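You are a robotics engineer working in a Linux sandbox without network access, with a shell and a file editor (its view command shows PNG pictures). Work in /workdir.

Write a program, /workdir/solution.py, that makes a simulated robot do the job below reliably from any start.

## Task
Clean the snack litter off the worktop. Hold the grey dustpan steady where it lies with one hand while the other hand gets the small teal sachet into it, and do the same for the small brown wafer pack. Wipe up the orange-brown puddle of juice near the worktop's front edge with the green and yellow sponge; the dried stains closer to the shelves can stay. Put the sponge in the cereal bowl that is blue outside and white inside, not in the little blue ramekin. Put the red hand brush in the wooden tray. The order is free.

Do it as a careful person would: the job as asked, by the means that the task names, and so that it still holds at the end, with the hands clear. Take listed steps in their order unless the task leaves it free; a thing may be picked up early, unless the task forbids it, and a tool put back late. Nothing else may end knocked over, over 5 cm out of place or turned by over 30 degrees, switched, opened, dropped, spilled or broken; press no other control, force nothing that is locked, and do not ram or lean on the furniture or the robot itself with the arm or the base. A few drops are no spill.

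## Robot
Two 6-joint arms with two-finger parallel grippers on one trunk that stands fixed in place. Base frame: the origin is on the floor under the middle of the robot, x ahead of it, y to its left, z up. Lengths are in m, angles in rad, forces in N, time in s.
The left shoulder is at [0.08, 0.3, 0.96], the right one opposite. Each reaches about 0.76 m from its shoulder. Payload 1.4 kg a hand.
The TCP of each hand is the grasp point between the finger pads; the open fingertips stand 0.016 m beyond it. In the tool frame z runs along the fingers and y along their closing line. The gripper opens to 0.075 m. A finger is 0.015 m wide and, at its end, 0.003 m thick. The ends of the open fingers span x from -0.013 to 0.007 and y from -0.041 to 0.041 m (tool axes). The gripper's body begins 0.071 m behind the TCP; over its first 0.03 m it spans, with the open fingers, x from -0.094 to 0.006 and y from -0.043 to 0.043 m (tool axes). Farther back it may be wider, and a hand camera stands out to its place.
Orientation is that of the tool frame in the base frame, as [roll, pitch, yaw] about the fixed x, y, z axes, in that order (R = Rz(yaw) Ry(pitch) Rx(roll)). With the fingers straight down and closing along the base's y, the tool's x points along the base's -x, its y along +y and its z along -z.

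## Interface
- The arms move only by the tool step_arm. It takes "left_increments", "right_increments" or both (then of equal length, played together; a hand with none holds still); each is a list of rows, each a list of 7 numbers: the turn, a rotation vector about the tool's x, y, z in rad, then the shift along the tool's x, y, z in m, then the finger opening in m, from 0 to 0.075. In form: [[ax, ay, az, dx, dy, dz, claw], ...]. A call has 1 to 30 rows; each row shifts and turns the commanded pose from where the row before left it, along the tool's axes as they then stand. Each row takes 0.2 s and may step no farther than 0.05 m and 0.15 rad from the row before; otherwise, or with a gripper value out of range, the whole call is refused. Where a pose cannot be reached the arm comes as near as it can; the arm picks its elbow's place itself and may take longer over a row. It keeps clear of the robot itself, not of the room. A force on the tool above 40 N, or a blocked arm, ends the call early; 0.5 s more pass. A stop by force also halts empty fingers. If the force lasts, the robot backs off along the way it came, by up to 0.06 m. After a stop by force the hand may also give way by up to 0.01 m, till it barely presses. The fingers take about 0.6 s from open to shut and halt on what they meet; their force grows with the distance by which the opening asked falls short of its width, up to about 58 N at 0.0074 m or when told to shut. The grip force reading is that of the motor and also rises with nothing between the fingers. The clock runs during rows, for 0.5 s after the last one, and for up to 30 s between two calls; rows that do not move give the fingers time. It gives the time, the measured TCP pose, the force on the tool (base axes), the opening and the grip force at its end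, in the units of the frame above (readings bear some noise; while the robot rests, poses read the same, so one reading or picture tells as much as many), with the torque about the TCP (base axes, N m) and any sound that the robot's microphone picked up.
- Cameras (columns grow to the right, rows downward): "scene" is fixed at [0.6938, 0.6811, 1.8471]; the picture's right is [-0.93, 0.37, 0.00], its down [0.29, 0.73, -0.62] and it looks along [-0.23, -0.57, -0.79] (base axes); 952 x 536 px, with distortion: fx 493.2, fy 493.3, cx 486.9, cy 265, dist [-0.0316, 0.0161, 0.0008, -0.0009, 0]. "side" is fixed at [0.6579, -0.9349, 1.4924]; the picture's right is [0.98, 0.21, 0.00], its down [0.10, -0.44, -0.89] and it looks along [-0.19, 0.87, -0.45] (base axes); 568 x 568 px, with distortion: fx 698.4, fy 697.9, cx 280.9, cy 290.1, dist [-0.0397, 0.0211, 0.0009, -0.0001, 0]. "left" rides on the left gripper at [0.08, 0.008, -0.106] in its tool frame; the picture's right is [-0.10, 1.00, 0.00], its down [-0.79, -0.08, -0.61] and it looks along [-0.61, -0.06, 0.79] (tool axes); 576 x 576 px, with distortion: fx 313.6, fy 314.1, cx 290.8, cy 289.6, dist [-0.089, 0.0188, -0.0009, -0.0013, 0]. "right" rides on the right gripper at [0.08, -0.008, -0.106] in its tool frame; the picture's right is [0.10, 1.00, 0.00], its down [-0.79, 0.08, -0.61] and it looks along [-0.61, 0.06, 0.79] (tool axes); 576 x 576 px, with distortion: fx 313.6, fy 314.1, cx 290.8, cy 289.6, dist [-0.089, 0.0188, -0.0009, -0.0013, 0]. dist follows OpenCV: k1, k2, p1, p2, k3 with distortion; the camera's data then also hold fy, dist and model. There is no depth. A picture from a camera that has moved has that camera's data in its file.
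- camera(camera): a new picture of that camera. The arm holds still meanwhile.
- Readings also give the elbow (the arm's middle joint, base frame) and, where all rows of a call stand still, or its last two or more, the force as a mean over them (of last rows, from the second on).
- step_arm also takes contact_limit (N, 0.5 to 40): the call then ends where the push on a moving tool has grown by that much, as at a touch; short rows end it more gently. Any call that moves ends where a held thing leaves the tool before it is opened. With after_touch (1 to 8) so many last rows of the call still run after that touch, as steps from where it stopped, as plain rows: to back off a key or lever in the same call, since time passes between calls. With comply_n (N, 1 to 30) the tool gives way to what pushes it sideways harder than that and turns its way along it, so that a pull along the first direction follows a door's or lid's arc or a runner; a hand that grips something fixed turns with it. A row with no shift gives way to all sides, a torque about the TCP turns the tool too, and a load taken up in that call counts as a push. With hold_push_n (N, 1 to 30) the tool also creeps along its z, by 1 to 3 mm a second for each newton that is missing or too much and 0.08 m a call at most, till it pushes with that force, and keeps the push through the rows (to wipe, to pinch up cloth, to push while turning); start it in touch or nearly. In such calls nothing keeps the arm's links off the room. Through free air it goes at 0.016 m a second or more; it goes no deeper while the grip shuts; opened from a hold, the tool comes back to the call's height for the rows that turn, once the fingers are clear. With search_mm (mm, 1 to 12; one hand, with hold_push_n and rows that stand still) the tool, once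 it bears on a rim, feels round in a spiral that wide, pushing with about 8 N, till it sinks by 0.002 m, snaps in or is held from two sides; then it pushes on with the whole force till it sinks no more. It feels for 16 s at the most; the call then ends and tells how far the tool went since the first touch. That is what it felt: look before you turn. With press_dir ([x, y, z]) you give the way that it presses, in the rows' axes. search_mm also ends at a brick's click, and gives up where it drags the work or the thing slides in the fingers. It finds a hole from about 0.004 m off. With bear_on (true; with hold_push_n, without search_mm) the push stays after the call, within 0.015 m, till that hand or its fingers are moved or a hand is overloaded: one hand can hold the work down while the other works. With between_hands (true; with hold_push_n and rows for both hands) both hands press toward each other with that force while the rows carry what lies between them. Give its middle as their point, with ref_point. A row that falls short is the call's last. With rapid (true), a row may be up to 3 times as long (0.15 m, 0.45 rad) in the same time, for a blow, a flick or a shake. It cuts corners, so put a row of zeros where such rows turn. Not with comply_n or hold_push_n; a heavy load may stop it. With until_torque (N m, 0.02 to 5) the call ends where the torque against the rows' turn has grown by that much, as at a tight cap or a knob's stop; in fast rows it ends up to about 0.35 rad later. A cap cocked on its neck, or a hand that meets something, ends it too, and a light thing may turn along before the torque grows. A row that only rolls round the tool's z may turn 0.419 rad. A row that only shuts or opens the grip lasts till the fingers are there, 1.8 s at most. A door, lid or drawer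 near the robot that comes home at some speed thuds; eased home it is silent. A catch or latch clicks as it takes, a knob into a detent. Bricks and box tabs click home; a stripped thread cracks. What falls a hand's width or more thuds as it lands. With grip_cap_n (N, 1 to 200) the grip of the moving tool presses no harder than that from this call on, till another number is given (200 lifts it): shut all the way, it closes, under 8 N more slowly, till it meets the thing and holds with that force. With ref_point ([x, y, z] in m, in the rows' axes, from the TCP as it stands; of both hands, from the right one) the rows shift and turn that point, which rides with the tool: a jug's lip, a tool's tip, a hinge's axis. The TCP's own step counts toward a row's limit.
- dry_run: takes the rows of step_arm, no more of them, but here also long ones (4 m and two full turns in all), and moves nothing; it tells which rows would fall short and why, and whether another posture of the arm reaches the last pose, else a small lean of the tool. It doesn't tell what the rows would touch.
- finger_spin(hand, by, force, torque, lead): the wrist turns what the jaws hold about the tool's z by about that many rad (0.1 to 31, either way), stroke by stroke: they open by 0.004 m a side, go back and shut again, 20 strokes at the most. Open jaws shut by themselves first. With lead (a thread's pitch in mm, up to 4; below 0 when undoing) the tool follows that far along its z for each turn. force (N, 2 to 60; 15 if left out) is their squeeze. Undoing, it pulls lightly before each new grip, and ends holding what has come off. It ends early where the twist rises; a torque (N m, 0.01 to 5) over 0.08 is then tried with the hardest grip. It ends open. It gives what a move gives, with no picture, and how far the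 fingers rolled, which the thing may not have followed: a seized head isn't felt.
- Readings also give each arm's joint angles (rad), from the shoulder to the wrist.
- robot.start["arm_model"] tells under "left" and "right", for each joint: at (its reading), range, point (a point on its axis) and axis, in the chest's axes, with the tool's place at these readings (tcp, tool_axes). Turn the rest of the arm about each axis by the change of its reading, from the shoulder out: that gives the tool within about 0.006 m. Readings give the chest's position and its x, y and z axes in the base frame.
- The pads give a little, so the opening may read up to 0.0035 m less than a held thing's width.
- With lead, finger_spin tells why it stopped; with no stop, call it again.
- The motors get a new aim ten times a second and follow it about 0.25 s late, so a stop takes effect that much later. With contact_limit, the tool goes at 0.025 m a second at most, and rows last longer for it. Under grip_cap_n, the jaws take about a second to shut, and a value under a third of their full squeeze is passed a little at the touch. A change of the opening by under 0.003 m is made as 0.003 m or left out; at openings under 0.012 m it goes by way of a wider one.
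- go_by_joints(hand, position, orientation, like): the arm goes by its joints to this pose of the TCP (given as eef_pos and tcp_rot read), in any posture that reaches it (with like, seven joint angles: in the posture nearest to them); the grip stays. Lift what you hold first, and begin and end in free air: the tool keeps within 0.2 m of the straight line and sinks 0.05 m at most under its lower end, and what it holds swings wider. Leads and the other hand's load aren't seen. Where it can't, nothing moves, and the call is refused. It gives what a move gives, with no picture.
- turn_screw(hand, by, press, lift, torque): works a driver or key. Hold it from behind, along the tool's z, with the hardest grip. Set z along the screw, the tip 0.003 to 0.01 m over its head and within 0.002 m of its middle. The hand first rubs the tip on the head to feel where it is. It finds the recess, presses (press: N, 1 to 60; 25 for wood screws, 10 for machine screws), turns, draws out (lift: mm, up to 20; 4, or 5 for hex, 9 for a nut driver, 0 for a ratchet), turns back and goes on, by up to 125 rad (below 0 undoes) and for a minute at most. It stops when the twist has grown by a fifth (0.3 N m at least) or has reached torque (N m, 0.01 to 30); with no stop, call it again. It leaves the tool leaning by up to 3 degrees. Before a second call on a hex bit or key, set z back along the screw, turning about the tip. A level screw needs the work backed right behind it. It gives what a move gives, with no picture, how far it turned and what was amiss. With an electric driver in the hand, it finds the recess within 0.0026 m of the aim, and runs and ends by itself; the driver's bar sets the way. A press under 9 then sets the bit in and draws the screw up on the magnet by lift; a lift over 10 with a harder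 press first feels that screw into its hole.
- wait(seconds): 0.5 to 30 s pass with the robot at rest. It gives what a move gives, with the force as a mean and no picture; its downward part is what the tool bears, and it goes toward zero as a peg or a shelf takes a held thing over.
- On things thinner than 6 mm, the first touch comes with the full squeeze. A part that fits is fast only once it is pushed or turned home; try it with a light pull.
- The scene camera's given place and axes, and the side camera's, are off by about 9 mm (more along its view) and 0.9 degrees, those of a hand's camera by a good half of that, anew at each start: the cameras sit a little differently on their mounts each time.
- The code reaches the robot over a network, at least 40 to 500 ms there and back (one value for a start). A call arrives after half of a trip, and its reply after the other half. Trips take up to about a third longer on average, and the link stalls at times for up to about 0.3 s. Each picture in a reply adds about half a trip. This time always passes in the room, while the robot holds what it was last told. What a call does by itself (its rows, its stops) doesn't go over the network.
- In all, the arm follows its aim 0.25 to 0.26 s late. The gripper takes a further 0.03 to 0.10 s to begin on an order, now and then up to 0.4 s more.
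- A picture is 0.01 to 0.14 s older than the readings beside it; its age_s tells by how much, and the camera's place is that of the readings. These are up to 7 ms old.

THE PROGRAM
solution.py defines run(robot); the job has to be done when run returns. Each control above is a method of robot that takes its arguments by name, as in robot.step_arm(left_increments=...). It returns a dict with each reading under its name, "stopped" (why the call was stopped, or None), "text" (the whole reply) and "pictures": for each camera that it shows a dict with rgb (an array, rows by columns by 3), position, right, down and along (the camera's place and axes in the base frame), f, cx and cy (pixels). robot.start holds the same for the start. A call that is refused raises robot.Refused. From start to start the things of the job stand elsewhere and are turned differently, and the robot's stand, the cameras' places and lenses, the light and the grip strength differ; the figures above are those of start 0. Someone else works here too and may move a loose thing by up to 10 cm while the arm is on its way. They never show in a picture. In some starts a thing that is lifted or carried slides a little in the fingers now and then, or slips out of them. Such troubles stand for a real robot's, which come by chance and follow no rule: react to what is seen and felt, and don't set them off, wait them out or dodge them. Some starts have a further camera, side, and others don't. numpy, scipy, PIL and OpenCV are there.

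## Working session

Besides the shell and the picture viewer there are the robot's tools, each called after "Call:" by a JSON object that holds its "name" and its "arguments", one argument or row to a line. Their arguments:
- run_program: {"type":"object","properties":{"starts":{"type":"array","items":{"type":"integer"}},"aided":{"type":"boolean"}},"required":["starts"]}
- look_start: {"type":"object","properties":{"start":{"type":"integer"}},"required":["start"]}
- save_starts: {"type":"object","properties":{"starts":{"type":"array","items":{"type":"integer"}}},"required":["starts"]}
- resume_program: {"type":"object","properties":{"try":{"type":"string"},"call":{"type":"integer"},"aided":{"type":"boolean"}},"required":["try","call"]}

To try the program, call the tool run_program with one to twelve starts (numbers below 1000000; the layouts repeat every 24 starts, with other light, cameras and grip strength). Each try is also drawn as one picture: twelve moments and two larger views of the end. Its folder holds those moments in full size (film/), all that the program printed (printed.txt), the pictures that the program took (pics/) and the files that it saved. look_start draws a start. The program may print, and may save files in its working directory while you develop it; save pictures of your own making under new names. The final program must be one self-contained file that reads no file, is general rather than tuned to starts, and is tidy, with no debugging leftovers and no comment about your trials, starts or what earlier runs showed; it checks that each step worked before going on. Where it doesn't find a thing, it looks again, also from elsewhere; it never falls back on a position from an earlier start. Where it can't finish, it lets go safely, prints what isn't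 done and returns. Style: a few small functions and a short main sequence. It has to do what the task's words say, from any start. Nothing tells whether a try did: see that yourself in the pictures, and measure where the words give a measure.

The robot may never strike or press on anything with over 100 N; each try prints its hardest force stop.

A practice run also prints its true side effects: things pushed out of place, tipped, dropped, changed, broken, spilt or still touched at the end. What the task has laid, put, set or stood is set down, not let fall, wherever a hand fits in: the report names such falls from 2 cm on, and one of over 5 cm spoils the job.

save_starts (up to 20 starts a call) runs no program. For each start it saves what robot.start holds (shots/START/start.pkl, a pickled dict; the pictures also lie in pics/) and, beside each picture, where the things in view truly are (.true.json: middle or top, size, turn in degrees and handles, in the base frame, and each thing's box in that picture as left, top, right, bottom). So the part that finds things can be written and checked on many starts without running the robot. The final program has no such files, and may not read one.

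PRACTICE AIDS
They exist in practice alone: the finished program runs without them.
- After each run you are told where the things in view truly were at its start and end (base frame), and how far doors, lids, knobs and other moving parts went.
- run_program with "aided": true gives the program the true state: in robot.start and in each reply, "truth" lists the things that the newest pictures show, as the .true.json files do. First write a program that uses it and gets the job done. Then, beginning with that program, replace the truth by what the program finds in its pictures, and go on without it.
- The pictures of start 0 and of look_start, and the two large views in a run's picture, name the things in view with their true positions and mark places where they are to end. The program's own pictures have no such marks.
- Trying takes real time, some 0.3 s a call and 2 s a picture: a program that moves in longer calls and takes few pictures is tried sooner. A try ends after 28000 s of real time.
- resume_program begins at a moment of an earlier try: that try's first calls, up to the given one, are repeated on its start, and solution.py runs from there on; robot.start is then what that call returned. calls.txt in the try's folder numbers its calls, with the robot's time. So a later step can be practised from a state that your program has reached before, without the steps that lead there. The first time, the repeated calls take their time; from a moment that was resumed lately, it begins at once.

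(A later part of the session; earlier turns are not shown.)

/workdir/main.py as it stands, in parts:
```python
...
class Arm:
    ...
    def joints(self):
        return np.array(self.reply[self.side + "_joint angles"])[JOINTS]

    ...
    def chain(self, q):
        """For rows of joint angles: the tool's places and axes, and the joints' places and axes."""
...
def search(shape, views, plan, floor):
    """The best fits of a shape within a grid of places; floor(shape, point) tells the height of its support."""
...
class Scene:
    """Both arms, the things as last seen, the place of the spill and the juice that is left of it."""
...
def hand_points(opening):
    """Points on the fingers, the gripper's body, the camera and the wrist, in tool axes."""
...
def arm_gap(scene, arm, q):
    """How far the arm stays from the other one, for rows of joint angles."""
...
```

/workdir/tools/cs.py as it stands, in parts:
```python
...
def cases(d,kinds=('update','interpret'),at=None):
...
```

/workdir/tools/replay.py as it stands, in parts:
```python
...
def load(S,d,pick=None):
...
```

```bash
cd /workdir && cat src/c_cam.py src/d_things.py
```

```text
# ---------------------------------------------------------------- cameras

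class View:
    """A picture from a hand's camera and the place from which it was taken."""

    def __init__(self, arm):
        picture = arm.robot.camera(camera=arm.side)["pictures"][arm.side]
        self.arm, self.joints, self.rgb = arm, arm.joints, picture["rgb"]
        self.focal = np.array([picture["f"], picture.get("fy", picture["f"])])
        self.centre, self.dist = np.array([picture["cx"], picture["cy"]]), picture.get("dist", np.zeros(5))
        self.hidden, self.votes = arm.mask, {}
        self.place()
        if arm.load:
            pos, rot = arm.pose()
            self.hidden = self.hidden | self.cover(pos + arm.load.points @ rot.T, 20)

    def place(self, play=0.0):
        (self.pos,), (self.rot,) = self.arm.camera(self.joints + play)

    def project(self, points):
        local = (points - self.pos) @ self.rot
        flat = local[..., :2] / np.maximum(local[..., 2:], 0.3 * np.linalg.norm(local, axis=-1, keepdims=True))
        square, (k1, k2, p1, p2, _) = (flat ** 2).sum(-1, keepdims=True), self.dist
        bent = flat * (1 + k1 * square + k2 * square ** 2 + 2 * (flat @ [p2, p1])[..., None]) + square * [p2, p1]
        return bent * self.focal + self.centre

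    def rays(self, pixels):
        """Directions of pixels in the camera's axes."""
        bent = (np.reshape(pixels, (-1, 1, 2)) - self.centre) / self.focal
        flat = cv2.undistortPoints(bent, np.eye(3), np.asarray(self.dist, float))[:, 0]
        return np.c_[flat, np.ones(len(flat))]

    def sample(self, image, points):
        return cv2.remap(image, self.project(points).astype(np.float32), None, cv2.INTER_LINEAR)

    def cover(self, points, border):
        """The mask of the pixels within and just around the outline of some points."""
        mask = cv2.fillConvexPoly(np.zeros(self.rgb.shape[:2], np.uint8), cv2.convexHull(np.int32(self.project(points))), 1)
        return cv2.dilate(mask, np.ones((2 * border + 1,) * 2)) > 0

    def tones(self):
        """Per pixel: log(R/G), log(B/G) and log(G)."""
        red, green, blue = cv2.split(np.log(cv2.GaussianBlur(np.float32(self.rgb), (0, 0), 0.8) + 8))
        return np.dstack([red - green, blue - green, green])


def find_hand(views):
    """The hand is what stays dark in every picture; returns its mask and the pixels of both fingertips."""
    light = cv2.GaussianBlur(np.max([v.rgb.mean(2) for v in views], 0), (0, 0), 0.7)
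    dark = cv2.morphologyEx(np.uint8(light < 0.6 * np.median(light[:200])), cv2.MORPH_OPEN, np.ones((2, 2)))
    labels = cv2.connectedComponents(dark)[1]
    rows, cols = np.nonzero(labels == np.bincount(labels[dark > 0]).argmax())
    mask = cv2.fillConvexPoly(np.zeros_like(dark), cv2.convexHull(np.int32(np.c_[cols, rows])), 1)
    halves = [cols < views[0].centre[0], cols >= views[0].centre[0]]
    tips = [half & (rows <= rows[half].min() + 1) for half in halves]
    return (cv2.dilate(mask, np.ones((9, 9))) > 0,
            np.array([[cols[tip].mean(), rows[tip].min() - 0.5] for tip in tips]))


def worktop_tint(views):
    """log(R/G) and log(B/G) of the bare worktop, which serves as a camera's white."""
    plan = grid((0.4, 0.8), (-0.15, 0.6), 0.01)
    tints = np.vstack([v.sample(v.tones(), plan)[v.sample(np.uint8(~v.hidden), plan) > 0, :2] for v in views])
    return np.median(tints[tints[:, 0] - tints[:, 1] < 0.35], 0)


def speckles(view):
    """Features of the worktop's pattern, found on a top view: their places, camera rays and descriptors."""
    plan = grid((0.3, 0.85), view.pos[1] + np.array([-0.45, 0.45]), 0.001)
    grey = cv2.cvtColor(cv2.blur(view.rgb, (5, 5)), cv2.COLOR_RGB2HSV)[..., 1] < 90
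    usable = view.sample(np.uint8(grey & ~view.hidden), plan)
    keys, codes = cv2.SIFT_create(3000, contrastThreshold=0.01).detectAndCompute(
        view.sample(cv2.cvtColor(view.rgb, cv2.COLOR_RGB2GRAY), plan), cv2.erode(usable, np.ones((9, 9))))
    places = plan[0, 0] + 0.001 * np.array([[k.pt[1], k.pt[0], 0] for k in keys]).reshape(-1, 3)
    return places[:, :2], (places - view.pos) @ view.rot, codes


def pair_up(first, second):
    """Camera rays of the speckles that two views share."""
    if min(len(first[0]), len(second[0])) < 12:
        return []
    found = cv2.BFMatcher().knnMatch(first[2], second[2], k=2)
    i, j = np.array([(a.queryIdx, a.trainIdx) for a, b in found if a.distance < 0.8 * b.distance], int).reshape(-1, 2).T
    near = np.linalg.norm(first[0][i] - second[0][j], axis=1) < 0.12
    i, j = i[near], j[near]
    if len(i) < 12:
        return []
    flat = cv2.findHomography(first[0][i], second[0][j], cv2.RANSAC, 0.0015)[1].ravel() > 0
    return list(zip(first[1][i[flat]], second[1][j[flat]]))[::flat.sum() // 80 + 1] if flat.sum() >= 12 else []


def calibrate(arms, views):
    """Fits joint offsets and camera mounts so that all views agree on the worktop; returns its front edge."""
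    own, tips = [[v for v in views if v.arm is arm] for arm in arms], []
    for arm, seen in zip(arms, own):
        arm.mask, pixels = find_hand(seen)
        for view in seen:
            view.hidden = arm.mask
        arm.white = worktop_tint(seen)
        tips.append(seen[0].rays(pixels))
    marks = [speckles(v) for v in views]
    pairs = [(i, j, *rays) for i, j in itertools.combinations(range(len(views)), 2) for rays in pair_up(marks[i], marks[j])]
    if len(pairs) < 200:
        raise Failure("the worktop's pattern is not seen well enough to calibrate the hands")
    i, j, first, second = map(np.array, zip(*pairs))
    spread = np.array([0.005, 0.008, 0.015, 0.04, 0.04, 0.04, 0.005, 0.005, 0.008, 0.008, 0.008, 0.008])

    def on_worktop(pos, rot):
        rays = np.einsum("nij,nj->ni", rot[i], first)
        return pos[i] + rays * (TOP - pos[i, 2:]) / rays[:, 2:]

    def misfit(x):
        play, cameras, at_tips = 0.002 * x[24:].reshape(-1, 6), [], []
        for arm, errors, seen, tip in zip(arms, spread * x[:24].reshape(2, 12), own, tips):
            arm.errors = errors
            cameras.append(arm.camera(np.array([v.joints + play[views.index(v)] for v in seen])))
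            local = (FINGERTIPS - arm.mount[0] - errors[6:9]) @ turn(errors[9:]) @ arm.mount[1]
            at_tips.append(local / local[:, 2:] - tip)
        pos, rot = map(np.concatenate, zip(*cameras))
        local = np.einsum("nji,nj->ni", rot[j], on_worktop(pos, rot) - pos[j])
        apart = local[:, :2] / local[:, 2:] - second[:, :2] / second[:, 2:]
        return np.r_[np.arcsinh(apart / 0.002).ravel(), np.ravel(at_tips) / 0.002, x]

    best = least_squares(misfit, np.zeros(24 + 6 * len(views)), max_nfev=30, ftol=1e-4).x
    misfit(best)
    for view, play in zip(views, 0.002 * best[24:].reshape(-1, 6)):
        view.place(play)
    return np.percentile(on_worktop(np.array([v.pos for v in views]), np.array([v.rot for v in views]))[:, 0], 0.5)


# ---------------------------------------------------------------- things

# hue range (degrees) and chroma range in the plane of log(R/G) and log(B/G), with the worktop as white
COLOURS = {"red": (-20, 12, 0.6, 9), "brown": (-75, -15, 0.3, 9), "juice": (-70, -40, 0.1, 0.7),
           "wood": (-85, -50, 0.25, 9), "sponge": (-160, -75, 0.2, 9), "teal": (150, 205, 0.06, 9),
           "blue": (75, 120, 0.1, 0.4), "cobalt": (115, 150, 0.4, 9), "grey": (90, 175, 0.018, 0.1),
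           "dark": (0, 360, 0, 0.2)}


def slab(*sections):
    """Top and bottom outline of a body given by sections (x, half width, bottom, top) in mm."""
    x, half, low, high = np.transpose(sections) / 1000
    return [np.c_[np.r_[x, x[::-1]], np.r_[half, -half[::-1]], np.r_[z, z[::-1]]] for z in (high, low)]


def ovals(*levels):
    """Outlines of a round body given by levels (half length, half width, height) in mm."""
    angle = np.linspace(0, 2 * np.pi, 16, endpoint=False)
    return [np.c_[a * np.cos(angle), b * np.sin(angle), np.full(16, z)] / 1000 for a, b, z in levels]


class Shape:
    """A thing's form: convex parts with their colours, the ways it can lie, and how it is gripped or filled.

    grips: a point, the axis that the fingers close along, their opening and a cost. squeeze: the grip force.
    pitch: the hand's best pitch.
    hollow: its middle, its half size and the height of its floor. spots: where things are put in it. All in mm.
    """

    def __init__(self, name, parts, rolls=(0,), grips=(), squeeze=0, pitch=30, hollow=None, spots=()):
        points = np.vstack([np.linspace(a, b, int(np.linalg.norm(b - a) / 0.006) + 1, endpoint=False)
                            for _, rings in parts for ring in rings for a, b in zip(ring, np.roll(ring, 1, 0))])
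        middle = (points.min(0) + points.max(0)) / 2
        self.name, self.size, self.points, self.squeeze = name, np.ptp(points, axis=0), points - middle, squeeze
        self.parts = [(colour, [ring - middle for ring in rings]) for colour, rings in parts]
        self.colour, self.core = next((colour, np.vstack(rings).mean(0)) for colour, rings in self.parts if colour)
        self.grips = [(np.divide(point, 1000) - middle, axis, gap / 1000, cost) for point, axis, gap, cost in grips]
        self.pitch = np.radians(pitch)
        self.hollow, self.spots = hollow and np.divide(hollow, 1000), [np.r_[spot, 0] / 1000 for spot in spots]
        self.poses = [Rot.from_euler("xz", [roll, yaw], degrees=True).as_matrix()
                      for roll in rolls for yaw in range(0, 360, 30)]


TRAY = Shape("wooden tray",
             [("wood", slab((-230, 155, 0, 41), (230, 155, 0, 41)))] +
             [("wood", slab((x - 5, 78, 0, 62), (x + 5, 78, 0, 62))) for x in (-225, 225)],
             hollow=(0, 0, 215, 140, 12), spots=[(0, 0)])
PAN = Shape("dustpan",
            [("grey", slab((-49, 121, 0, 46), (13, 121, 0, 41), (130, 121, 0, 4))),
             ("grey", slab((-171, 7, 50, 62), (-150, 13, 46, 64), (-49, 10, 30, 46))),
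             ("dark", slab((135, 121, 0, 3), (170, 121, 0, 1)))],
            grips=[((-130, 0, 51), 1, 60, 0), ((-90, 0, 45), 1, 60, 1)] +
                  [((x, y, 32), 1, 40, 2) for x in (-15, 10) for y in (-120, 120)],
            squeeze=15, pitch=65, hollow=(40, 0, 90, 118, 3), spots=list(itertools.product((0, 20, 40), (-60, 0, 60))))
BRUSH = Shape("hand brush",
              [(None, slab((-35, 17, 0, 40), (142, 14, 0, 40))),
               ("red", slab((-33, 17, 44, 60), (90, 17, 44, 60), (140, 12, 44, 58))),
               ("red", slab((-142, 6, 62, 74), (-125, 11, 58, 78), (5, 11, 50, 64)))],
              rolls=(0, 90, -90), grips=[((25, 0, 50), 1, 62, 0), ((-45, 0, 62), 2, 50, 0)], squeeze=40)
BOWL = Shape("cereal bowl",
             [("blue", ovals((75, 75, 68), (68, 68, 42), (53, 53, 18), (32, 32, 3))), (None, ovals((75, 75, 68)))],
             hollow=(0, 0, 60, 60, 22), spots=[(0, 0)])
RAMEKIN = Shape("ramekin", [("cobalt", ovals((44, 44, 46), (42, 42, 0))), (None, ovals((44, 44, 46)))])
SPONGE = Shape("sponge", [("sponge", slab((-46, 28, 0, 31), (-42, 31, 0, 31), (42, 31, 0, 31), (46, 28, 0, 31)))],
               rolls=(0, 90), grips=[((0, 0, 23), 1, 75, 0), ((0, 0, 16), 2, 65, 0)], squeeze=12)
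SACHET = Shape("teal sachet", [(None, ovals((15, 8, 30), (14, 9, 0))), ("teal", ovals((16, 1, 66), (15, 8, 30)))],
               rolls=(0, 90), squeeze=4,
               grips=[((0, 0, 30), 1, 55, 0), ((0, 0, 30), 0, 65, 1), ((0, 0, 48), 1, 55, 3)])
WAFER = Shape("wafer pack", [("brown", ovals((18, 1, 94), (17, 11, 45), (15, 12, 0)))],
              rolls=(0, 90), squeeze=4,
              grips=[((0, 0, z), axis, 55 if axis else 65, z / 20 - axis) for z in (48, 70) for axis in (0, 1)])
# each shape with the stretch of the worktop (y) on which it is looked for
SHAPES = {TRAY: (-0.7, 0.0), PAN: (-0.3, 0.3), BRUSH: (-0.7, 0.25), BOWL: (0.0, 0.7), RAMEKIN: (0.0, 0.9),
          SPONGE: (0.0, 0.75), SACHET: (-0.3, 0.5), WAFER: (-0.3, 0.5)}


def evidence(view, colour):
    """Per pixel: up to 1 where it shows the colour, below 0 where it does not, and 0 where it is hidden."""
    if colour not in view.votes:
        tones = view.tones()
        a, b = cv2.split(cv2.blur(np.float32(tones[..., :2] - view.arm.white), (3, 3) if colour == "grey" else (1, 1)))
        chroma, (first, last, least, most) = np.hypot(a, b), COLOURS[colour]
        fits = ((np.degrees(np.arctan2(b, a)) - first) % 360 < last - first) & (chroma < most)
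        strength = 2 * (chroma / least - 1) if least else 5 * (np.median(tones[:240, :, 2]) - 0.45 - tones[..., 2])
        vote = np.where(fits, np.clip(strength, -0.4, 1), np.where(chroma > 0.25, -0.2, -0.4))
        view.votes[colour] = np.float32(vote * ~view.hidden)
    return view.votes[colour]


class Thing:
    """A shape at a place."""

    def __init__(self, shape, pos, rot):
        self.shape, self.pos, self.rot = shape, pos, rot

    def world(self, points):
        return points @ self.rot.T + self.pos

    @property
    def points(self):
        return self.world(self.shape.points)

    def resting(self, floor):
        """The same thing, raised or lowered onto a floor."""
        return Thing(self.shape, self.pos + (floor - self.points[:, 2].min()) * UP, self.rot)

    def holds(self, point):
        return bool((np.abs((point - self.pos) @ self.rot[:, :2] - self.shape.hollow[:2]) < self.shape.hollow[2:4]).all())

    def outline(self, view, border=6):
        """The picture's window around the thing, and in it each pixel's part (counted from 1)."""
        parts = [view.project(self.world(np.vstack(rings))) for _, rings in self.shape.parts]
        span = np.vstack(parts)
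        low, high = np.clip([span.min(0) - border, span.max(0) + border], 0, view.rgb.shape[1::-1]).astype(int)
        labels = np.zeros((high - low)[::-1], np.uint8)
        for label, part in enumerate(parts if labels.size else [], 1):
            cv2.fillConvexPoly(labels, cv2.convexHull(np.int32(16 * (part - low))), label, shift=4)
        return np.s_[low[1]:high[1], low[0]:high[0]], labels

    def match(self, view):
        """The votes for the thing's colours within its outline, less those just outside, and the pixels in view."""
        window, labels = self.outline(view)
        if not labels.size:
            return np.zeros(2)
        votes = np.concatenate([evidence(view, colour)[window][labels == label]
                                for label, (colour, _) in enumerate(self.shape.parts, 1) if colour])
        around = evidence(view, self.shape.colour)[window][cv2.dilate(labels, np.ones((11, 11))) > 255 * (labels > 0)]
        return np.array([votes.sum() - 0.5 * around[around > 0].sum(), np.count_nonzero(votes)])

    def quality(self, views):
        """The mean vote over the views; lower where little of the thing is in view."""
        score, area = sum(self.match(v) * (np.linalg.norm(self.pos - v.pos) / v.focal[0]) ** 2 for v in views)
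        doubt = 0.06 * len(views) * np.sort(self.shape.size)[1:].prod()
        return (score - 0.4 * doubt) / (area + doubt)


def refine(thing, views, drag=0.0):
    """Shifts and turns a thing on its support until its outline fits the views best; drag is the cost of a metre."""
    lever = thing.shape.size.max() / 2
    weights = np.array([np.linalg.norm(thing.pos - v.pos) ** 2 for v in views])
    weights /= 1 + weights @ [thing.match(v)[1] for v in views]

    def moved(x):
        return Thing(thing.shape, thing.pos + [x[0], x[1], 0], turn(x[2] / lever * UP) @ thing.rot)

    def misfit(x):
        return drag * np.linalg.norm(x) - weights @ [moved(x).match(v)[0] for v in views]

    options = {"initial_simplex": np.r_[np.zeros((1, 3)), 0.25 * lever * np.eye(3)], "xatol": 3e-4, "fatol": 1}
    return moved(minimize(misfit, np.zeros(3), method="Nelder-Mead", options=options).x)


def search(shape, views, plan, floor):
    """The best fits of a shape within a grid of places; floor(shape, point) tells the height of its support."""
    votes = sum(v.sample(np.maximum(evidence(v, shape.colour), 0), plan + share * shape.size[2] * UP)
                for v in views for share in (0.2, 0.5, 0.8))
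    votes = cv2.GaussianBlur(votes, (0, 0), shape.size[:2].mean() / 0.02)
    peaks = np.flatnonzero((votes == cv2.dilate(votes, np.ones((9, 9)))) & (votes > 0.2 * votes.max()))
    spots = plan.reshape(-1, 3)[peaks[np.argsort(-votes.ravel()[peaks])[:5]]]
    seeds = [Thing(shape, spot - rot @ shape.core, rot).resting(floor(shape, spot))
             for spot in spots for rot in shape.poses]
    best = {}
    for seed in sorted(seeds, key=lambda seed: -seed.quality(views)):
        best.setdefault((*np.round(seed.pos, 2), *np.round(np.abs(seed.rot[0]), 1)), seed)
    fits = [refine(seed, views) for seed in list(best.values())[:5]]
    return [fit for fit in fits if ((plan[0, 0] < fit.pos) & (fit.pos < plan[-1, -1]))[:2].all()]
```

```bash
cd /workdir && cat src/e_scene.py tools/dev.py tools/build.py tools/calls.py tools/cs.py; cat /tmp/p4.py
```

```text
# ---------------------------------------------------------------- what is known of the worktop

def find_juice(views, plan):
    """The patches of a grid that have the juice's colour in most views, each as an array of places."""
    seen = sum(v.sample(np.float32(~v.hidden), plan) for v in views)
    wet = sum(v.sample(np.float32(evidence(v, "juice") > 0), plan) for v in views)
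    count, labels = cv2.connectedComponents(cv2.morphologyEx(np.uint8(wet > 0.6 * seen + 0.1), cv2.MORPH_OPEN, np.ones((3, 3))))
    return [plan[labels == label] for label in range(1, count)]


class Scene:
    """Both arms, the things as last seen, the place of the spill and the juice that is left of it."""

    def __init__(self, robot):
        self.arms = self.left, self.right = Arm(robot, "left"), Arm(robot, "right")
        self.things, self.edge, self.spill, self.juice = {}, None, None, []

    def __getitem__(self, shape):
        if shape not in self.things:
            raise Failure(f"the {shape.name} is not to be seen")
        return self.things[shape]

    def inside(self, shape, target):
        return shape in self.things and target in self.things and self[target].holds(self[shape].pos)

    def floor(self, shape, point):
        """The height of what a shape would rest on at a point."""
        holders = [t for t in self.things.values() if t.shape.spots and not shape.spots and t.holds(point)]
        return TOP + max([t.shape.hollow[4] for t in holders], default=0)

    def survey(self, sideways):
        """Views the whole worktop with both hands and finds everything anew."""
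        views = []
        for arm in self.arms:
            for x, y, z, *angles in SURVEY[arm.side]:
                arm.travel(np.array([x, y + sideways, z]), facing(*np.radians(angles)))
                views.append(View(arm))
            arm.park()
        self.edge = self.edge or calibrate(self.arms, views)
        self.interpret(views)

    def interpret(self, views):
        self.locate_juice(views)
        for shape, span in SHAPES.items():
            self.locate(shape, views, grid((self.edge - 0.02, self.edge + 0.47), span, 0.005))

    def update(self, shape, views):
        """Finds a thing again near where it was."""
        self.locate(shape, views, grid(*self[shape].pos[:2, None] + [-0.16, 0.16], 0.004))
        if shape not in self.things:
            raise Failure(f"the {shape.name} is not where it was")

    def discount(self, shape, view):
        """Weakens the votes where other brown things could pass for the wafer, and where the bowl may hide the sponge."""
        votes = evidence(view, shape.colour)
        if shape is WAFER:
            for points in [self[other].points for other in (TRAY, BRUSH) if other in self.things] + self.juice:
                votes[view.cover(points, 5) & (votes != 0)] = -0.15
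        if shape is SPONGE and BOWL in self.things:
            window, labels = self[BOWL].outline(view)
            votes[window][(labels == 1) & (votes[window] < 0)] = -0.15

    def locate(self, shape, views, plan):
        """Finds a thing within a grid of places, or forgets it; of like fits, the one nearest its last place wins."""
        for view in views:
            self.discount(shape, view)
        fits, last = search(shape, views, plan, self.floor), self.things.pop(shape, None)
        tolls = [0.05 + 2 * np.linalg.norm(fit.pos - last.pos) if last else 0 for fit in fits]
        if last:
            fits, tolls = fits + [refine(last, views, drag=20 * shape.size.max())], tolls + [0]
        rated = [(quality - toll, fit) for fit, toll in zip(fits, tolls) if (quality := fit.quality(views)) > -0.17]
        if rated:
            self.things[shape] = max(rated, key=lambda pair: pair[0])[1]

    def locate_juice(self, views):
        """The spill is the biggest patch of juice near the front edge; from then on only its place is looked at."""
        if self.spill is None:
            patches = find_juice(views, grid((self.edge - 0.02, self.edge + 0.22), (-0.1, 0.7), 0.002))
            self.juice = sorted((p for p in patches if len(p) > 200 and p[:, 0].mean() > self.edge + 0.025), key=len)[-1:]
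            for patch in self.juice:
                low, high = patch.min(0) - 0.02, patch.max(0) + 0.02
                self.spill = grid((max(low[0], self.edge), high[0]), (low[1], high[1]), 0.002)
        else:
            self.juice = find_juice(views, self.spill)




# ---- development shim
import pickle as _pk, traceback as _tb, time as _time
_run, _log, _trace, _n = run, [], [], [0]
def _t(*a): _trace.append(" ".join(str(x) for x in a))
def _mm(x): return np.round(1000 * np.asarray(x)).astype(int).tolist()
class _Spy:
    def __init__(s, r): s.r, s.start, s.Refused = r, r.start, r.Refused
    def __getattr__(s, name):
        def call(**k):
            out = getattr(s.r, name)(**k)
            _log.append((name, k, out))
            if out.get("stopped"): _t("  STOP", len(_log), out["stopped"])
            return out
        return call
def _desc(rot):
    z = rot[:, 2]; return f"p{np.degrees(np.arccos(-z[2])):.0f} h{np.degrees(np.arctan2(z[1], z[0])):.0f} l{np.degrees(np.arcsin(rot[2, 1])):.0f}"
def _wrap(owner, name, after):
    f = getattr(owner, name) if isinstance(owner, type) else owner[name]
    def g(*a, **k):
        try: out = f(*a, **k)
        except Failure as e:
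            if not getattr(e, "seen", 0): _t("  FAIL", len(_log), name, e); e.seen = 1
            raise
        after(out, *a, **k); return out
    setattr(owner, name, g) if isinstance(owner, type) else owner.__setitem__(name, g)
def _draw(v, things, name):
    im = v.rgb[..., ::-1].copy(); im[v.hidden, 0] = np.minimum(im[v.hidden, 0].astype(int) + 25, 255)
    for t, c in things:
        for _, rings in t.shape.parts:
            cv2.polylines(im, [cv2.convexHull(np.int32(16 * v.project(t.world(np.vstack(rings)))))], True, c, 1, cv2.LINE_AA, 4)
    cv2.imwrite(f"o{len(_log):03d}_{name}.jpg", im[:400])
_update = Scene.update
def _upd(s, shape, views):
    old = s[shape]
    try: _update(s, shape, views)
    except Failure as e:
        for i, v in enumerate(views): _draw(v, [(old, (0, 0, 255))], f"{i}{shape.name[-5:]}")
        _t("  LOST", len(_log), shape.name, f"{old.quality(views):.2f}"); e.seen = 1; raise
    new = s[shape]; d = new.pos - old.pos; r = new.rot @ old.rot.T
    for i, v in enumerate(views): _draw(v, [(old, (0, 255, 255)), (new, (0, 255, 0))], f"{i}{shape.name[-5:]}")
    _t(len(_log), "see", shape.name, "MOVED" * int(np.linalg.norm(d) > 0.02), _mm(new.pos), "d", _mm(d)[:2], f"y{np.degrees(np.arctan2(r[1, 0], r[0, 0])):.0f} q{old.quality(views):.2f}/{new.quality(views):.2f}", "LY" * int(new.rot[2, 2] < .5))
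Scene.update = _upd
_wrap(Scene, "interpret", lambda o, s, v: _t(len(_log), "survey", *[f"{k.name[-5:]}{_mm(t.pos)[:2]}{'LY' * int(t.rot[2, 2] < .5)}" for k, t in s.things.items()], [len(p) for p in s.juice]))
_wrap(Arm, "descend", lambda o, a, pos, rot, **k: _t(len(_log), "down", _mm(pos - TOP * UP), a.side[0], _desc(rot), "err", _mm(a.pose()[0] - pos), "aim", _mm(a.pose(a.aim)[0] - pos), "F", np.round(a.reply[a.side + "_ft_force"]).tolist()))
_wrap(Arm, "grip", lambda o, a, *r, **k: _t(len(_log), "grip", a.side[0], r, _mm(a.opening), a.reply[a.side + "_finger_force"]))
_wrap(Scene, "locate_juice", lambda o, s, v: _t(len(_log), "juice", [len(p) for p in s.juice]))
_wrap(globals(), "do_chore", lambda o, s, a, b: _t(len(_log), "done", a.name, "t", s.left.reply["time_s"]))
_wrap(globals(), "viewpoints", lambda o, s, a, *r: _t(len(_log), "look", a.side[0], *[_desc(p[1]) for p in o]))
_wrap(Scene, "survey", lambda *a: 0)
def run(robot):
    import io
    try:
        with contextlib.redirect_stdout(io.StringIO()) as _o: _run(_Spy(robot))
        _trace.extend("  " + l if l.startswith("Not") else l for l in _o.getvalue().splitlines())
    except Failure as e: print('Failure', e)
    except Exception: print(_tb.format_exc()[-500:])
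    _pk.dump((robot.start, _log), open("log.pkl", "wb"))
    open("trace.txt", "w").write("\n".join(_trace) + "\n")
    print(*[l[:90] for l in _trace if (l.startswith("  ") and l[2] != " ") or "MOVED" in l][:8], sep="\n")

_cases = []
_view_init = View.__init__
def _vi(v, arm):
    _view_init(v, arm); v.n = len(_log) - 1
View.__init__ = _vi
def _record(name):
    f = getattr(Scene, name)
    def g(s, *a):
        views = a[-1]
        _cases.append((len(_log), name, a[0].name if len(a) > 1 else None, [(v.n, v.pos, v.rot, np.packbits(v.hidden), v.arm.white, v.arm.side) for v in views],
                       {k.name: (t.pos, t.rot) for k, t in s.things.items()}, s.edge, s.spill, s.juice, [(a.errors, a.joints) for a in s.arms]))
        return f(s, *a)
    setattr(Scene, name, g)
for _m in ("update", "interpret", "locate_juice"): _record(_m)
_run2 = run
def run(robot):
    _run2(robot); _pk.dump(_cases, open("cases.pkl", "wb"))
import glob,sys
src=''.join(open(f).read() for f in sorted(glob.glob('/workdir/src/*.py'))).rstrip()+'\n'
open('/workdir/main.py','w').write(src)
if len(sys.argv)>1:
    open('/workdir/solution.py','w').write(src+''.join(open(f).read() for f in sys.argv[1:] if f!='final'))
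import sys,pickle;sys.path[:0]=['/workdir']
import numpy as np,types,main as S
from scipy.spatial.transform import Rotation as Rot
d=sys.argv[1];start,log=pickle.load(open(d+'/log.pkl','rb'))
np.set_printoptions(precision=2,suppress=True,linewidth=200)
for i in range(int(sys.argv[2])-1,int(sys.argv[3])):
    n,k,r=log[i]
    if n!='step_arm': print(i+1,n,k);continue
    s='left' if 'left_increments' in k else 'right';rows=np.array(k[s+'_increments'])
    R=Rot.from_euler('xyz',r[s+'_tcp_rot']).as_matrix();z=R[:,2]
    print(i+1,s[0],len(rows),f"t{r['time_s']:.0f}",np.round(1000*np.array(r[s+'_eef_pos'])).astype(int),f"p{np.degrees(np.arccos(-z[2])):.0f}h{np.degrees(np.arctan2(z[1],z[0])):.0f}",'q',np.array(r[s+'_joint angles'])[S.JOINTS],'F',np.round(r[s+'_ft_force']),'o',round(1000*r[s+'_opening'],1),str(r['stopped'] or '')[:50],*[f'{a}:{str(b)[:150]}' for a,b in r.items() if 'reach' in a or 'sound' in a or 'short' in a])
"""offline replay of recorded perception cases against main.py"""
import sys,pickle,glob,types;sys.path[:0]=['/workdir','/workdir/tools']
import numpy as np,cv2,main as S
from mont import mont
np.set_printoptions(suppress=True,precision=3,linewidth=170)
BY={s.name:s for s in S.SHAPES}
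def mm(x): return np.round(1000*np.asarray(x)).astype(int).tolist()
def cases(d,kinds=('update','interpret'),at=None):
    start,log=pickle.load(open(d+'/log.pkl','rb'))
    for n,kind,name,V,things,edge,spill,juice,arms in pickle.load(open(d+'/cases.pkl','rb')):
        if kind not in kinds or (at and n not in at): continue
        sc=S.Scene(types.SimpleNamespace(start=start));sc.edge,sc.spill,sc.juice=edge,spill,juice
        sc.things={BY[k]:S.Thing(BY[k],*v) for k,v in things.items()}
        for a,(e,q) in zip(sc.arms,arms):
            a.errors=e;a.aim=q;full=np.zeros(7);full[S.JOINTS]=q;a.reply={a.side+'_joint angles':full}
        views=[]
        for i,pos,rot,hid,white,side in V:
            a=sc.arms[side=='right'];a.white=white;a.robot=types.SimpleNamespace(camera=lambda camera:log[i][2],start=start)
            v=S.View(a);v.pos,v.rot=pos,rot;v.hidden=np.unpackbits(hid).reshape(576,576)>0;views.append(v)
        yield n,kind,BY.get(name),sc,views
def draw(v,things,rows=400,col=(0,255,255)):
    im=v.rgb[...,::-1].copy()
    for t in things:
        for _,rings in t.shape.parts:
            cv2.polylines(im,[cv2.convexHull(np.int32(16*v.project(t.world(np.vstack(rings)))))],True,col,1,cv2.LINE_AA,4)
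    return im[:rows]
if __name__=='__main__':
    for d in sys.argv[1:]:
        for n,kind,shape,sc,views in cases(d):
            old=dict(sc.things)
            if kind=='interpret':
                sc.interpret(views)
                print(d[5:],n,'survey',*[f"{k.name[-4:]}{mm(t.pos)[:2]}{'LY'*int(t.rot[2,2]<.5)}{t.quality(views):.2f}" for k,t in sc.things.items() if k not in old or np.linalg.norm(t.pos-old[k].pos)>.01 or t.quality(views)<.1],'MISSING',[k.name for k in S.SHAPES if k not in sc.things])
            else:
                try: sc.update(shape,views);t=sc[shape];print(d[5:],n,shape.name,mm(t.pos-old[shape].pos),f'{t.quality(views):.2f}','LY'*int(t.rot[2,2]<.5))
                except S.Failure: print(d[5:],n,shape.name,'LOST')
import sys;sys.path[:0]=['/workdir/tools']
from rp import *
np.set_printoptions(precision=0)
def desc(rot):
    z=rot[:,2];return f"p{np.degrees(np.arccos(-z[2])):.0f}h{np.degrees(np.arctan2(z[1],z[0])):.0f}"+(f"l{np.degrees(np.arcsin(rot[2,1])):.0f}" if abs(rot[2,1])>.05 else '')
def put(a,pos,rot): a.reply=dict(a.reply);a.reply[a.side+'_joint angles']=np.insert(a.solve(pos,rot)[0][0],2,0)
for s in map(int,sys.argv[1:]):
    sc,views,T=get(s);out=[];sc.interpret(views)
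    for a in sc.arms: put(a,np.array([.3,1.35*a.points[0,1],1.1]),S.facing(0,.45))
    L,R=sc.arms
    for arm,sh,tg in[(R,S.BRUSH,S.TRAY),(R,S.PAN,None)]+[(L,x,S.PAN) for x in sorted((S.SACHET,S.WAFER),key=lambda x:sc[x].pos[0])]+[(L,S.SPONGE,S.BOWL)]:
        t=time.time();th=sc[sh]
        if sh is S.SPONGE: put(R,np.array([.3,-.4,1.1]),S.facing(0,.45))
        try:
            g=S.best_grasp(sc,arm,sh,tg);c=S.awkwardness(sc,arm,g.pos[None],g.rot[None],g.opening)[0]
            o=f"{sh.name[-4:]} {desc(g.rot)} o{g.opening*1000:.0f} z{(g.pos[2]-.88)*1000:.0f} c{c:.0f}"
            if tg:
                arm.grasp=g;arm.load=S.in_hand(sc.things.pop(sh),g)
                if sh is S.SPONGE: o+=' W'+desc(S.best_strokes(sc,arm)[1])
                p2,r2=S.best_placing(sc,arm,tg);c=S.awkwardness(sc,arm,p2[None],r2[None],g.opening,arm.load)[0]
                if tg is not S.PAN: o+=' L'+desc(S.viewpoints(sc,arm,p2,r2)[0][1])
                sc.things[sh]=S.Thing(sh,p2+r2@arm.load.pos,r2@arm.load.rot);arm.load=None
                o+=f" >{desc(r2)} c{c:.0f}"+(str(((sc[sh].pos-sc[tg].pos)@sc[tg].rot*1000)[:2].round().astype(int).tolist()) if tg is S.PAN else '')
            else: put(arm,g.pos,g.rot)
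        except S.Failure as e: o=str(e);arm.load=None
        out.append(o)
    print(s,*out,sep='|',flush=True)
```

```bash
cd /workdir && python3 tools/build.py && cat > /tmp/pp.py <<'E'
import sys,pickle,types,re;sys.path[:0]=['/workdir']
import numpy as np,main as S
start,P=pickle.load(open('/workdir/runs/016_start0/probe.pkl','rb'))
print(len(P))
import collections
print(collections.Counter(re.sub(r'[\d.\-]+','#',p[3])[:200] for p in P).most_common(6))
print(P[0][3][:900])
E
python3 /tmp/pp.py; cat solution.py | tail -40
```

```text
210
[('every row is in reach', 60), ('left hand would fall short: row #, #, #, #, # (row #: the arm would meet the other arm; short by # m and # rad; no clear posture reaches the last pose from here; it does with the tool turned by [#, #,', 13), ('left hand would fall short: row #, # (row #: the arm would meet the other arm; short by # m and # rad; no clear posture reaches the last pose from here; it does with the tool turned by [#, #, #] rad a', 11), ('left hand would fall short: row #, #, #, #, #, #, #, #, # (row #: the arm would meet the other arm; short by # m and # rad; no clear posture reaches the last pose from here)', 11), ('left hand would fall short: row #, #, #, #, #, #, #, #, #, # (row #: the arm would meet the other arm; short by # m and # rad; no clear posture reaches the last pose from here)', 10), ('left hand would fall short: row #, #, # (row #: the arm would meet the other arm; short by # m and # rad; no clear posture reaches the last pose from here; it does with the tool turned by [#, #, #] ra', 9)]
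left hand would fall short: row 17, 18, 19, 20, 21, 22, 23, 24, 25 (row 17: the arm would meet the other arm; short by 0.013 m and 0.0 rad; another posture of the arm reaches the last pose)
        scene.right.release()
        scene.right.park()
    pick_up(scene, arm, shape, target)
    if shape is SPONGE:
        wipe(scene, arm)
    put_in(scene, arm, target)


def run(robot):
    scene, tries, mishaps = Scene(robot), collections.Counter(), (Failure, robot.Refused)
    for sideways in itertools.islice(itertools.cycle((0, 0.02, -0.02)), ROUNDS):
        try:
            scene.survey(sideways)
            due = [chore for chore in chores(scene) if tries[chore] < TRIES]
            if not due:
                break
            for chore in sorted(due, key=lambda chore: tries[chore] // 2):
                tries[chore] += 1
                do_chore(scene, *chore)
        except mishaps as mishap:
            print(f"Starting over: {mishap}")
        withdraw(scene, mishaps)
    for shape, target in chores(scene):
        print(f"Not done: {'wiping up the juice, then ' * (shape is SPONGE)}the {shape.name} into the {target.name}")

def run(robot):
    import pickle
    L, R = Arm(robot, "left"), Arm(robot, "right"); rng = np.random.default_rng(0); out = []
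    for pos, rot in (((.42, .045, .99), facing(0, np.radians(60))), ((.53, -.03, .99), facing(0, np.radians(55))), ((.38, -.09, .99), turn([.4, 0, 0]) @ facing(0, np.radians(60)))):
        pos = np.array(pos); R.travel(pos, rot, 1.08); qr = R.aim.copy(); n = 0
        while n < 70:
            r = facing(np.radians(rng.uniform(-100, 0)), np.radians(rng.uniform(35, 70)))
            end = pos + [rng.uniform(-.03, .2), rng.uniform(-.14, .02), rng.uniform(-.02, .1)]
            P = end + np.outer(np.linspace(.24, 0, 25), [rng.uniform(-.2, .5), 1, 0])
            q, miss = L.solve(P, np.tile(r, (25, 1, 1)))
            if miss.max() > .001 or q[:, 2].min() < .45: continue
            rows = np.c_[(*L.steps(q), np.full(25, .05))].tolist(); n += 1
            rep = robot.dry_run(left_increments=rows)
            out.append((qr, R.joints, q, rep["text"]))
    pickle.dump((robot.start, out), open("probe.pkl", "wb"))
```

```bash
cd /workdir && cat > /tmp/pp.py <<'E'
import sys,pickle,types,re;sys.path[:0]=['/workdir']
import numpy as np,main as S
from scipy.optimize import least_squares
np.set_printoptions(precision=3,suppress=True,linewidth=170)
start,P=pickle.load(open('/workdir/runs/016_start0/probe.pkl','rb'))
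sc=S.Scene(types.SimpleNamespace(start=start));L,R=sc.arms
B=[];free=[]
for qa,qm,q,t in P:
    m=re.search(r'\(row (\d+): the arm would meet the other arm; short by ([\d.]+) m',t)
    if m:
        k=int(m[1])-1
        if k<2: continue
        B.append((qa,qm,(q[k]+q[k-1])/2,float(m[2])))
    elif 'every' in t: free.append((qa,qm,q[-1]))
print(len(B),len(free))
def setr(q): R.reply={'right_joint angles':np.insert(q,2,0)}
g=[]
for qa,qm,q,s in B:
    setr(qa);g.append(S.arm_gap(sc,L,q[None])[0])
g=np.array(g);print('bound',np.percentile(g,[0,5,25,50,75,95,100]))
f=[]
for qa,qm,q in free:
    setr(qa);f.append(S.arm_gap(sc,L,q[None])[0])
print('free',np.percentile(f,[0,5,25,50,75,95,100]))
print('short',np.percentile([b[3] for b in B],[0,25,50,75,100]))
# joint points in tool frame
pos,rot,pts,ax=L.chain(L.home);print((pts[0]-pos[0])@rot[0])
pickle.dump((B,free),open('/tmp/B.pkl','wb'))
E
python3 /tmp/pp.py
```

```text
150 60
bound [-0.048 -0.043 -0.033 -0.021 -0.017 -0.012  0.001]
free [-0.045 -0.033 -0.019 -0.014 -0.002  0.029  0.051]
short [0.004 0.006 0.008 0.011 0.013]
[[ 0.246 -0.003  0.113]
 [ 0.226 -0.003  0.073]
 [ 0.203 -0.001 -0.19 ]
 [-0.044  0.001 -0.24 ]
 [-0.084  0.    -0.166]
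 [-0.044  0.    -0.131]]
```

```bash
cd /workdir && ls runs | tail -12; grep -n "STOP\|FAIL" runs/014_start30/trace.txt | head -8; python3 - <<'E'
import sys,pickle,types,re;sys.path[:0]=['/workdir']
import numpy as np,main as S
start,log=pickle.load(open('runs/014_start30/log.pkl','rb'))
for i,(n,k,r) in enumerate(log):
    if 'other arm' in r['text']:
        print(i+1,r['text'][:100],[ (a,b) for a,b in r.items() if 'reach' in a]);break
E
```

```text
011_start0
012_start0
013_start1
013_start8
014_start25
014_start26
014_start27
014_start28
014_start29
014_start30
015_start25
016_start0
9:  FAIL 44 descend the right hand is held up on its way
19:  FAIL 98 descend the right hand is held up on its way
31:  FAIL 158 descend the left arm was stopped (row 1 (row 1: the arm would meet the other arm; short by 0.005 m and 0.017 rad))
32:  FAIL 166 survey the left arm was stopped (row 2 (row 2: the arm would meet the other arm; short by 0.006 m and 0.0 rad))
33:  FAIL 169 survey the left arm was stopped (row 2 (row 2: the arm would meet the other arm; short by 0.006 m and 0.0 rad))
34:  FAIL 172 survey the left arm was stopped (row 2 (row 2: the arm would meet the other arm; short by 0.007 m and 0.0 rad))
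35:  FAIL 175 survey the left arm was stopped (row 2 (row 2: the arm would meet the other arm; short by 0.006 m and 0.0 rad))
36:  FAIL 178 survey the left arm was stopped (row 2 (row 2: the arm would meet the other arm; short by 0.007 m and 0.0 rad))
158 time_s: 325.4
left_eef_pos: [0.5901, -0.0081, 0.9487]
left_tcp_rot: [-3.117, 0.908, 1.902]
left_ft_f [('left hand out of reach, approached as far as the arm can', 'row 1 (row 1: the arm would meet the other arm; short by 0.005 m and 0.017 rad)')]
```

```bash
cd /workdir && python3 tools/calls.py runs/014_start30 150 166 | cut -c1-190; cat > /tmp/pq.py <<'E'
import sys,pickle,types,re;sys.path[:0]=['/workdir']
import numpy as np,main as S
np.set_printoptions(precision=3,suppress=True,linewidth=170)
start,log=pickle.load(open('runs/014_start30/log.pkl','rb'))
sc=S.Scene(types.SimpleNamespace(start=start));L,R=sc.arms
for i in (154,155,156,157,165):
    r=log[i][2]
    if 'left_joint angles' not in r: continue
    L.reply=R.reply=r
    print(i+1,S.arm_gap(sc,L,L.joints[None]),R.joints,r['right_eef_pos'],r['right_elbow'])
cs=pickle.load(open('runs/014_start30/cases.pkl','rb'))
for a,(e,q) in zip(sc.arms,cs[-1][-1]): a.errors=e;print(e)
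L.reply=R.reply=log[157][2];print(S.arm_gap(sc,L,L.joints[None]))
E
python3 /tmp/pq.py
```

```text
150 l 5 t304 [ 502  236 1011] p53h-75 q [-0.09  0.52  1.17  1.23  0.67 -1.23] F [-8. -2. -4.] o 54.9 
151 l 6 t306 [505 236 942] p53h-74 q [-0.09  0.53  1.43  0.95  0.67 -1.23] F [-2.  0.  2.] o 54.9 
152 l 2 t307 [504 234 938] p53h-75 q [-0.09  0.54  1.43  0.95  0.67 -1.23] F [-4.  0.  1.] o 54.9 
153 l 7 t309 [505 234 903] p53h-75 q [-0.09  0.58  1.52  0.83  0.67 -1.23] F [4. 2. 2.] o 54.9 
154 l 6 t314 [504 234 901] p53h-75 q [-0.09  0.58  1.52  0.83  0.67 -1.23] F [-3. -1.  1.] o 2.8 
155 l 4 t316 [501 234 918] p52h-77 q [-0.09  0.58  1.45  0.94  0.67 -1.24] F [ 1. -0. -3.] o 2.8 
156 l 22 t321 [ 586   -5 1094] p64h-65 q [ 0.39  0.81  0.57  0.79  0.92 -0.59] F [ 8. -2.  3.] o 2.8 
157 l 14 t325 [590  -8 949] p52h-73 q [ 0.39  1.04  0.57  0.84  0.92 -0.62] F [-7.  3. -2.] o 2.8 
158 l 2 t325 [590  -8 949] p52h-73 q [ 0.39  1.04  0.57  0.84  0.92 -0.62] F [-6.  3. -2.] o 2.8  left hand out of reach, approached as far as the arm can:row 1 (row 1: the arm would meet th
159 l 24 t326 [590  -8 951] p52h-73 q [ 0.39  1.05  0.55  0.86  0.92 -0.62] F [-7.  3. -2.] o 2.8  left hand out of reach, approached as far as the arm can:row 2 (row 2: the arm would meet t
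160 l 10 t329 [589  -9 947] p52h-74 q [ 0.4   1.06  0.54  0.87  0.92 -0.62] F [-6.  3. -1.] o 54.9 
161 l 5 t330 [589  -9 947] p52h-74 q [ 0.4   1.06  0.54  0.87  0.92 -0.62] F [-4.  2. -1.] o 54.9  left hand out of reach, approached as far as the arm can:row 1 (row 1: the arm would meet t
162 l 30 t331 [589  -9 947] p52h-74 q [ 0.4   1.06  0.54  0.87  0.92 -0.62] F [-4.  2. -2.] o 54.9  left hand out of reach, approached as far as the arm can:row 2 (row 2: the arm would meet 
163 r 10 t334 [420  43 929] p60h-1 q [0.97 0.45 1.75 0.18 2.38 0.63] F [ 0. -0.  0.] o 60.1 
164 r 5 t335 [420  43 929] p60h-1 q [0.97 0.45 1.75 0.18 2.38 0.63] F [-1. -0.  1.] o 60.1  right hand out of reach, approached as far as the arm can:row 1 (row 1: the arm would meet the oth
165 r 28 t336 [420  43 929] p60h-1 q [0.97 0.45 1.75 0.18 2.38 0.63] F [-1.  0.  1.] o 60.1  right hand out of reach, approached as far as the arm can:row 1 (row 1: the arm would meet the ot
166 l 30 t337 [589  -9 947] p52h-74 q [ 0.4   1.06  0.54  0.87  0.92 -0.62] F [-3.  2. -1.] o 54.9  left hand out of reach, approached as far as the arm can:row 2 (row 2: the arm would meet 
155 [0.09] [0.97  0.45  1.742 0.176 2.386 0.63 ] [0.4211, 0.0441, 0.9304] [0.1361, -0.1889, 1.198]
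156 [0.076] [0.97  0.45  1.742 0.175 2.386 0.632] [0.4211, 0.0445, 0.9306] [0.1361, -0.1889, 1.198]
157 [0.03] [0.97  0.45  1.742 0.175 2.384 0.632] [0.4211, 0.0446, 0.9306] [0.1361, -0.1889, 1.198]
158 [0.03] [0.97  0.452 1.742 0.175 2.384 0.632] [0.4211, 0.0446, 0.9306] [0.1361, -0.1889, 1.198]
166 [0.029] [0.97  0.452 1.745 0.178 2.384 0.628] [0.42, 0.0434, 0.9287] [0.1361, -0.188, 1.198]
[ 0.006  0.009 -0.022 -0.055 -0.025  0.018 -0.005  0.002  0.005 -0.007  0.002  0.004]
[-0.022  0.013 -0.016 -0.005 -0.021 -0.008 -0.003  0.001  0.001  0.     0.    -0.002]
[0.027]
```

```bash
cd /workdir && cat > /tmp/pr.py <<'E'
import sys,pickle,types,re;sys.path[:0]=['/workdir']
import numpy as np,main as S
from scipy.spatial.distance import cdist
np.set_printoptions(precision=3,suppress=True,linewidth=170)
start,log=pickle.load(open('runs/014_start30/log.pkl','rb'))
def parts(a,q):
    pos,rot,pts,_=a.chain(q);pos,rot,pts=pos[0],rot[0],pts[0]
    H=S.hand_points(.075);seg=lambda u,v:np.linspace(u,v,12)
    return {'upper':seg(pts[1],pts[2]),'fore':seg(pts[2],pts[3]),'wr':np.vstack([seg(pts[3],pts[4]),seg(pts[4],pts[5])]),'axis':seg(pts[5],pos+rot@[-.044,0,-.06]),'tcp':seg(pos,pos+rot@[-.044,0,-.06]),'cam':pos[None]+rot@[.08,0,-.106]}
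def table(L,R,ql,qr):
    a,b=parts(L,ql),parts(R,qr);return np.array([[cdist(a[i],b[j]).min() for j in b] for i in a])
sc=S.Scene(types.SimpleNamespace(start=start));L,R=sc.arms
L.reply=R.reply=log[157][2];print(table(L,R,L.joints,R.joints))
start,P=pickle.load(open('/workdir/runs/016_start0/probe.pkl','rb'));sc=S.Scene(types.SimpleNamespace(start=start));L,R=sc.arms
B,free=pickle.load(open('/tmp/B.pkl','rb'))
T=np.array([table(L,R,q,qa) for qa,qm,q,s in B]+[table(L,R,q,qa) for qa,qm,q in free])
print('min over probe');print(T.min(0))
print(start['right_joint angles'],B[0][0],B[0][1])
E
python3 /tmp/pr.py
```

```text
[[0.434 0.202 0.138 0.174 0.212 0.238]
 [0.433 0.193 0.118 0.153 0.165 0.239]
 [0.487 0.273 0.217 0.191 0.191 0.319]
 [0.519 0.309 0.243 0.191 0.189 0.316]
 [0.523 0.327 0.259 0.199 0.179 0.308]
 [0.571 0.339 0.246 0.181 0.15  0.273]]
min over probe
[[0.381 0.171 0.138 0.172 0.211 0.22 ]
 [0.334 0.103 0.07  0.111 0.113 0.168]
 [0.335 0.117 0.07  0.062 0.063 0.115]
 [0.342 0.126 0.066 0.017 0.015 0.11 ]
 [0.324 0.151 0.073 0.017 0.005 0.111]
 [0.302 0.12  0.026 0.017 0.024 0.051]]
[-0.632, 0.023, 0.0, 1.585, 1.529, 1.567, -0.625] [0.967 0.382 1.592 0.39  2.364 0.627] [0.967 0.374 1.585 0.394 2.356 0.628]
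```

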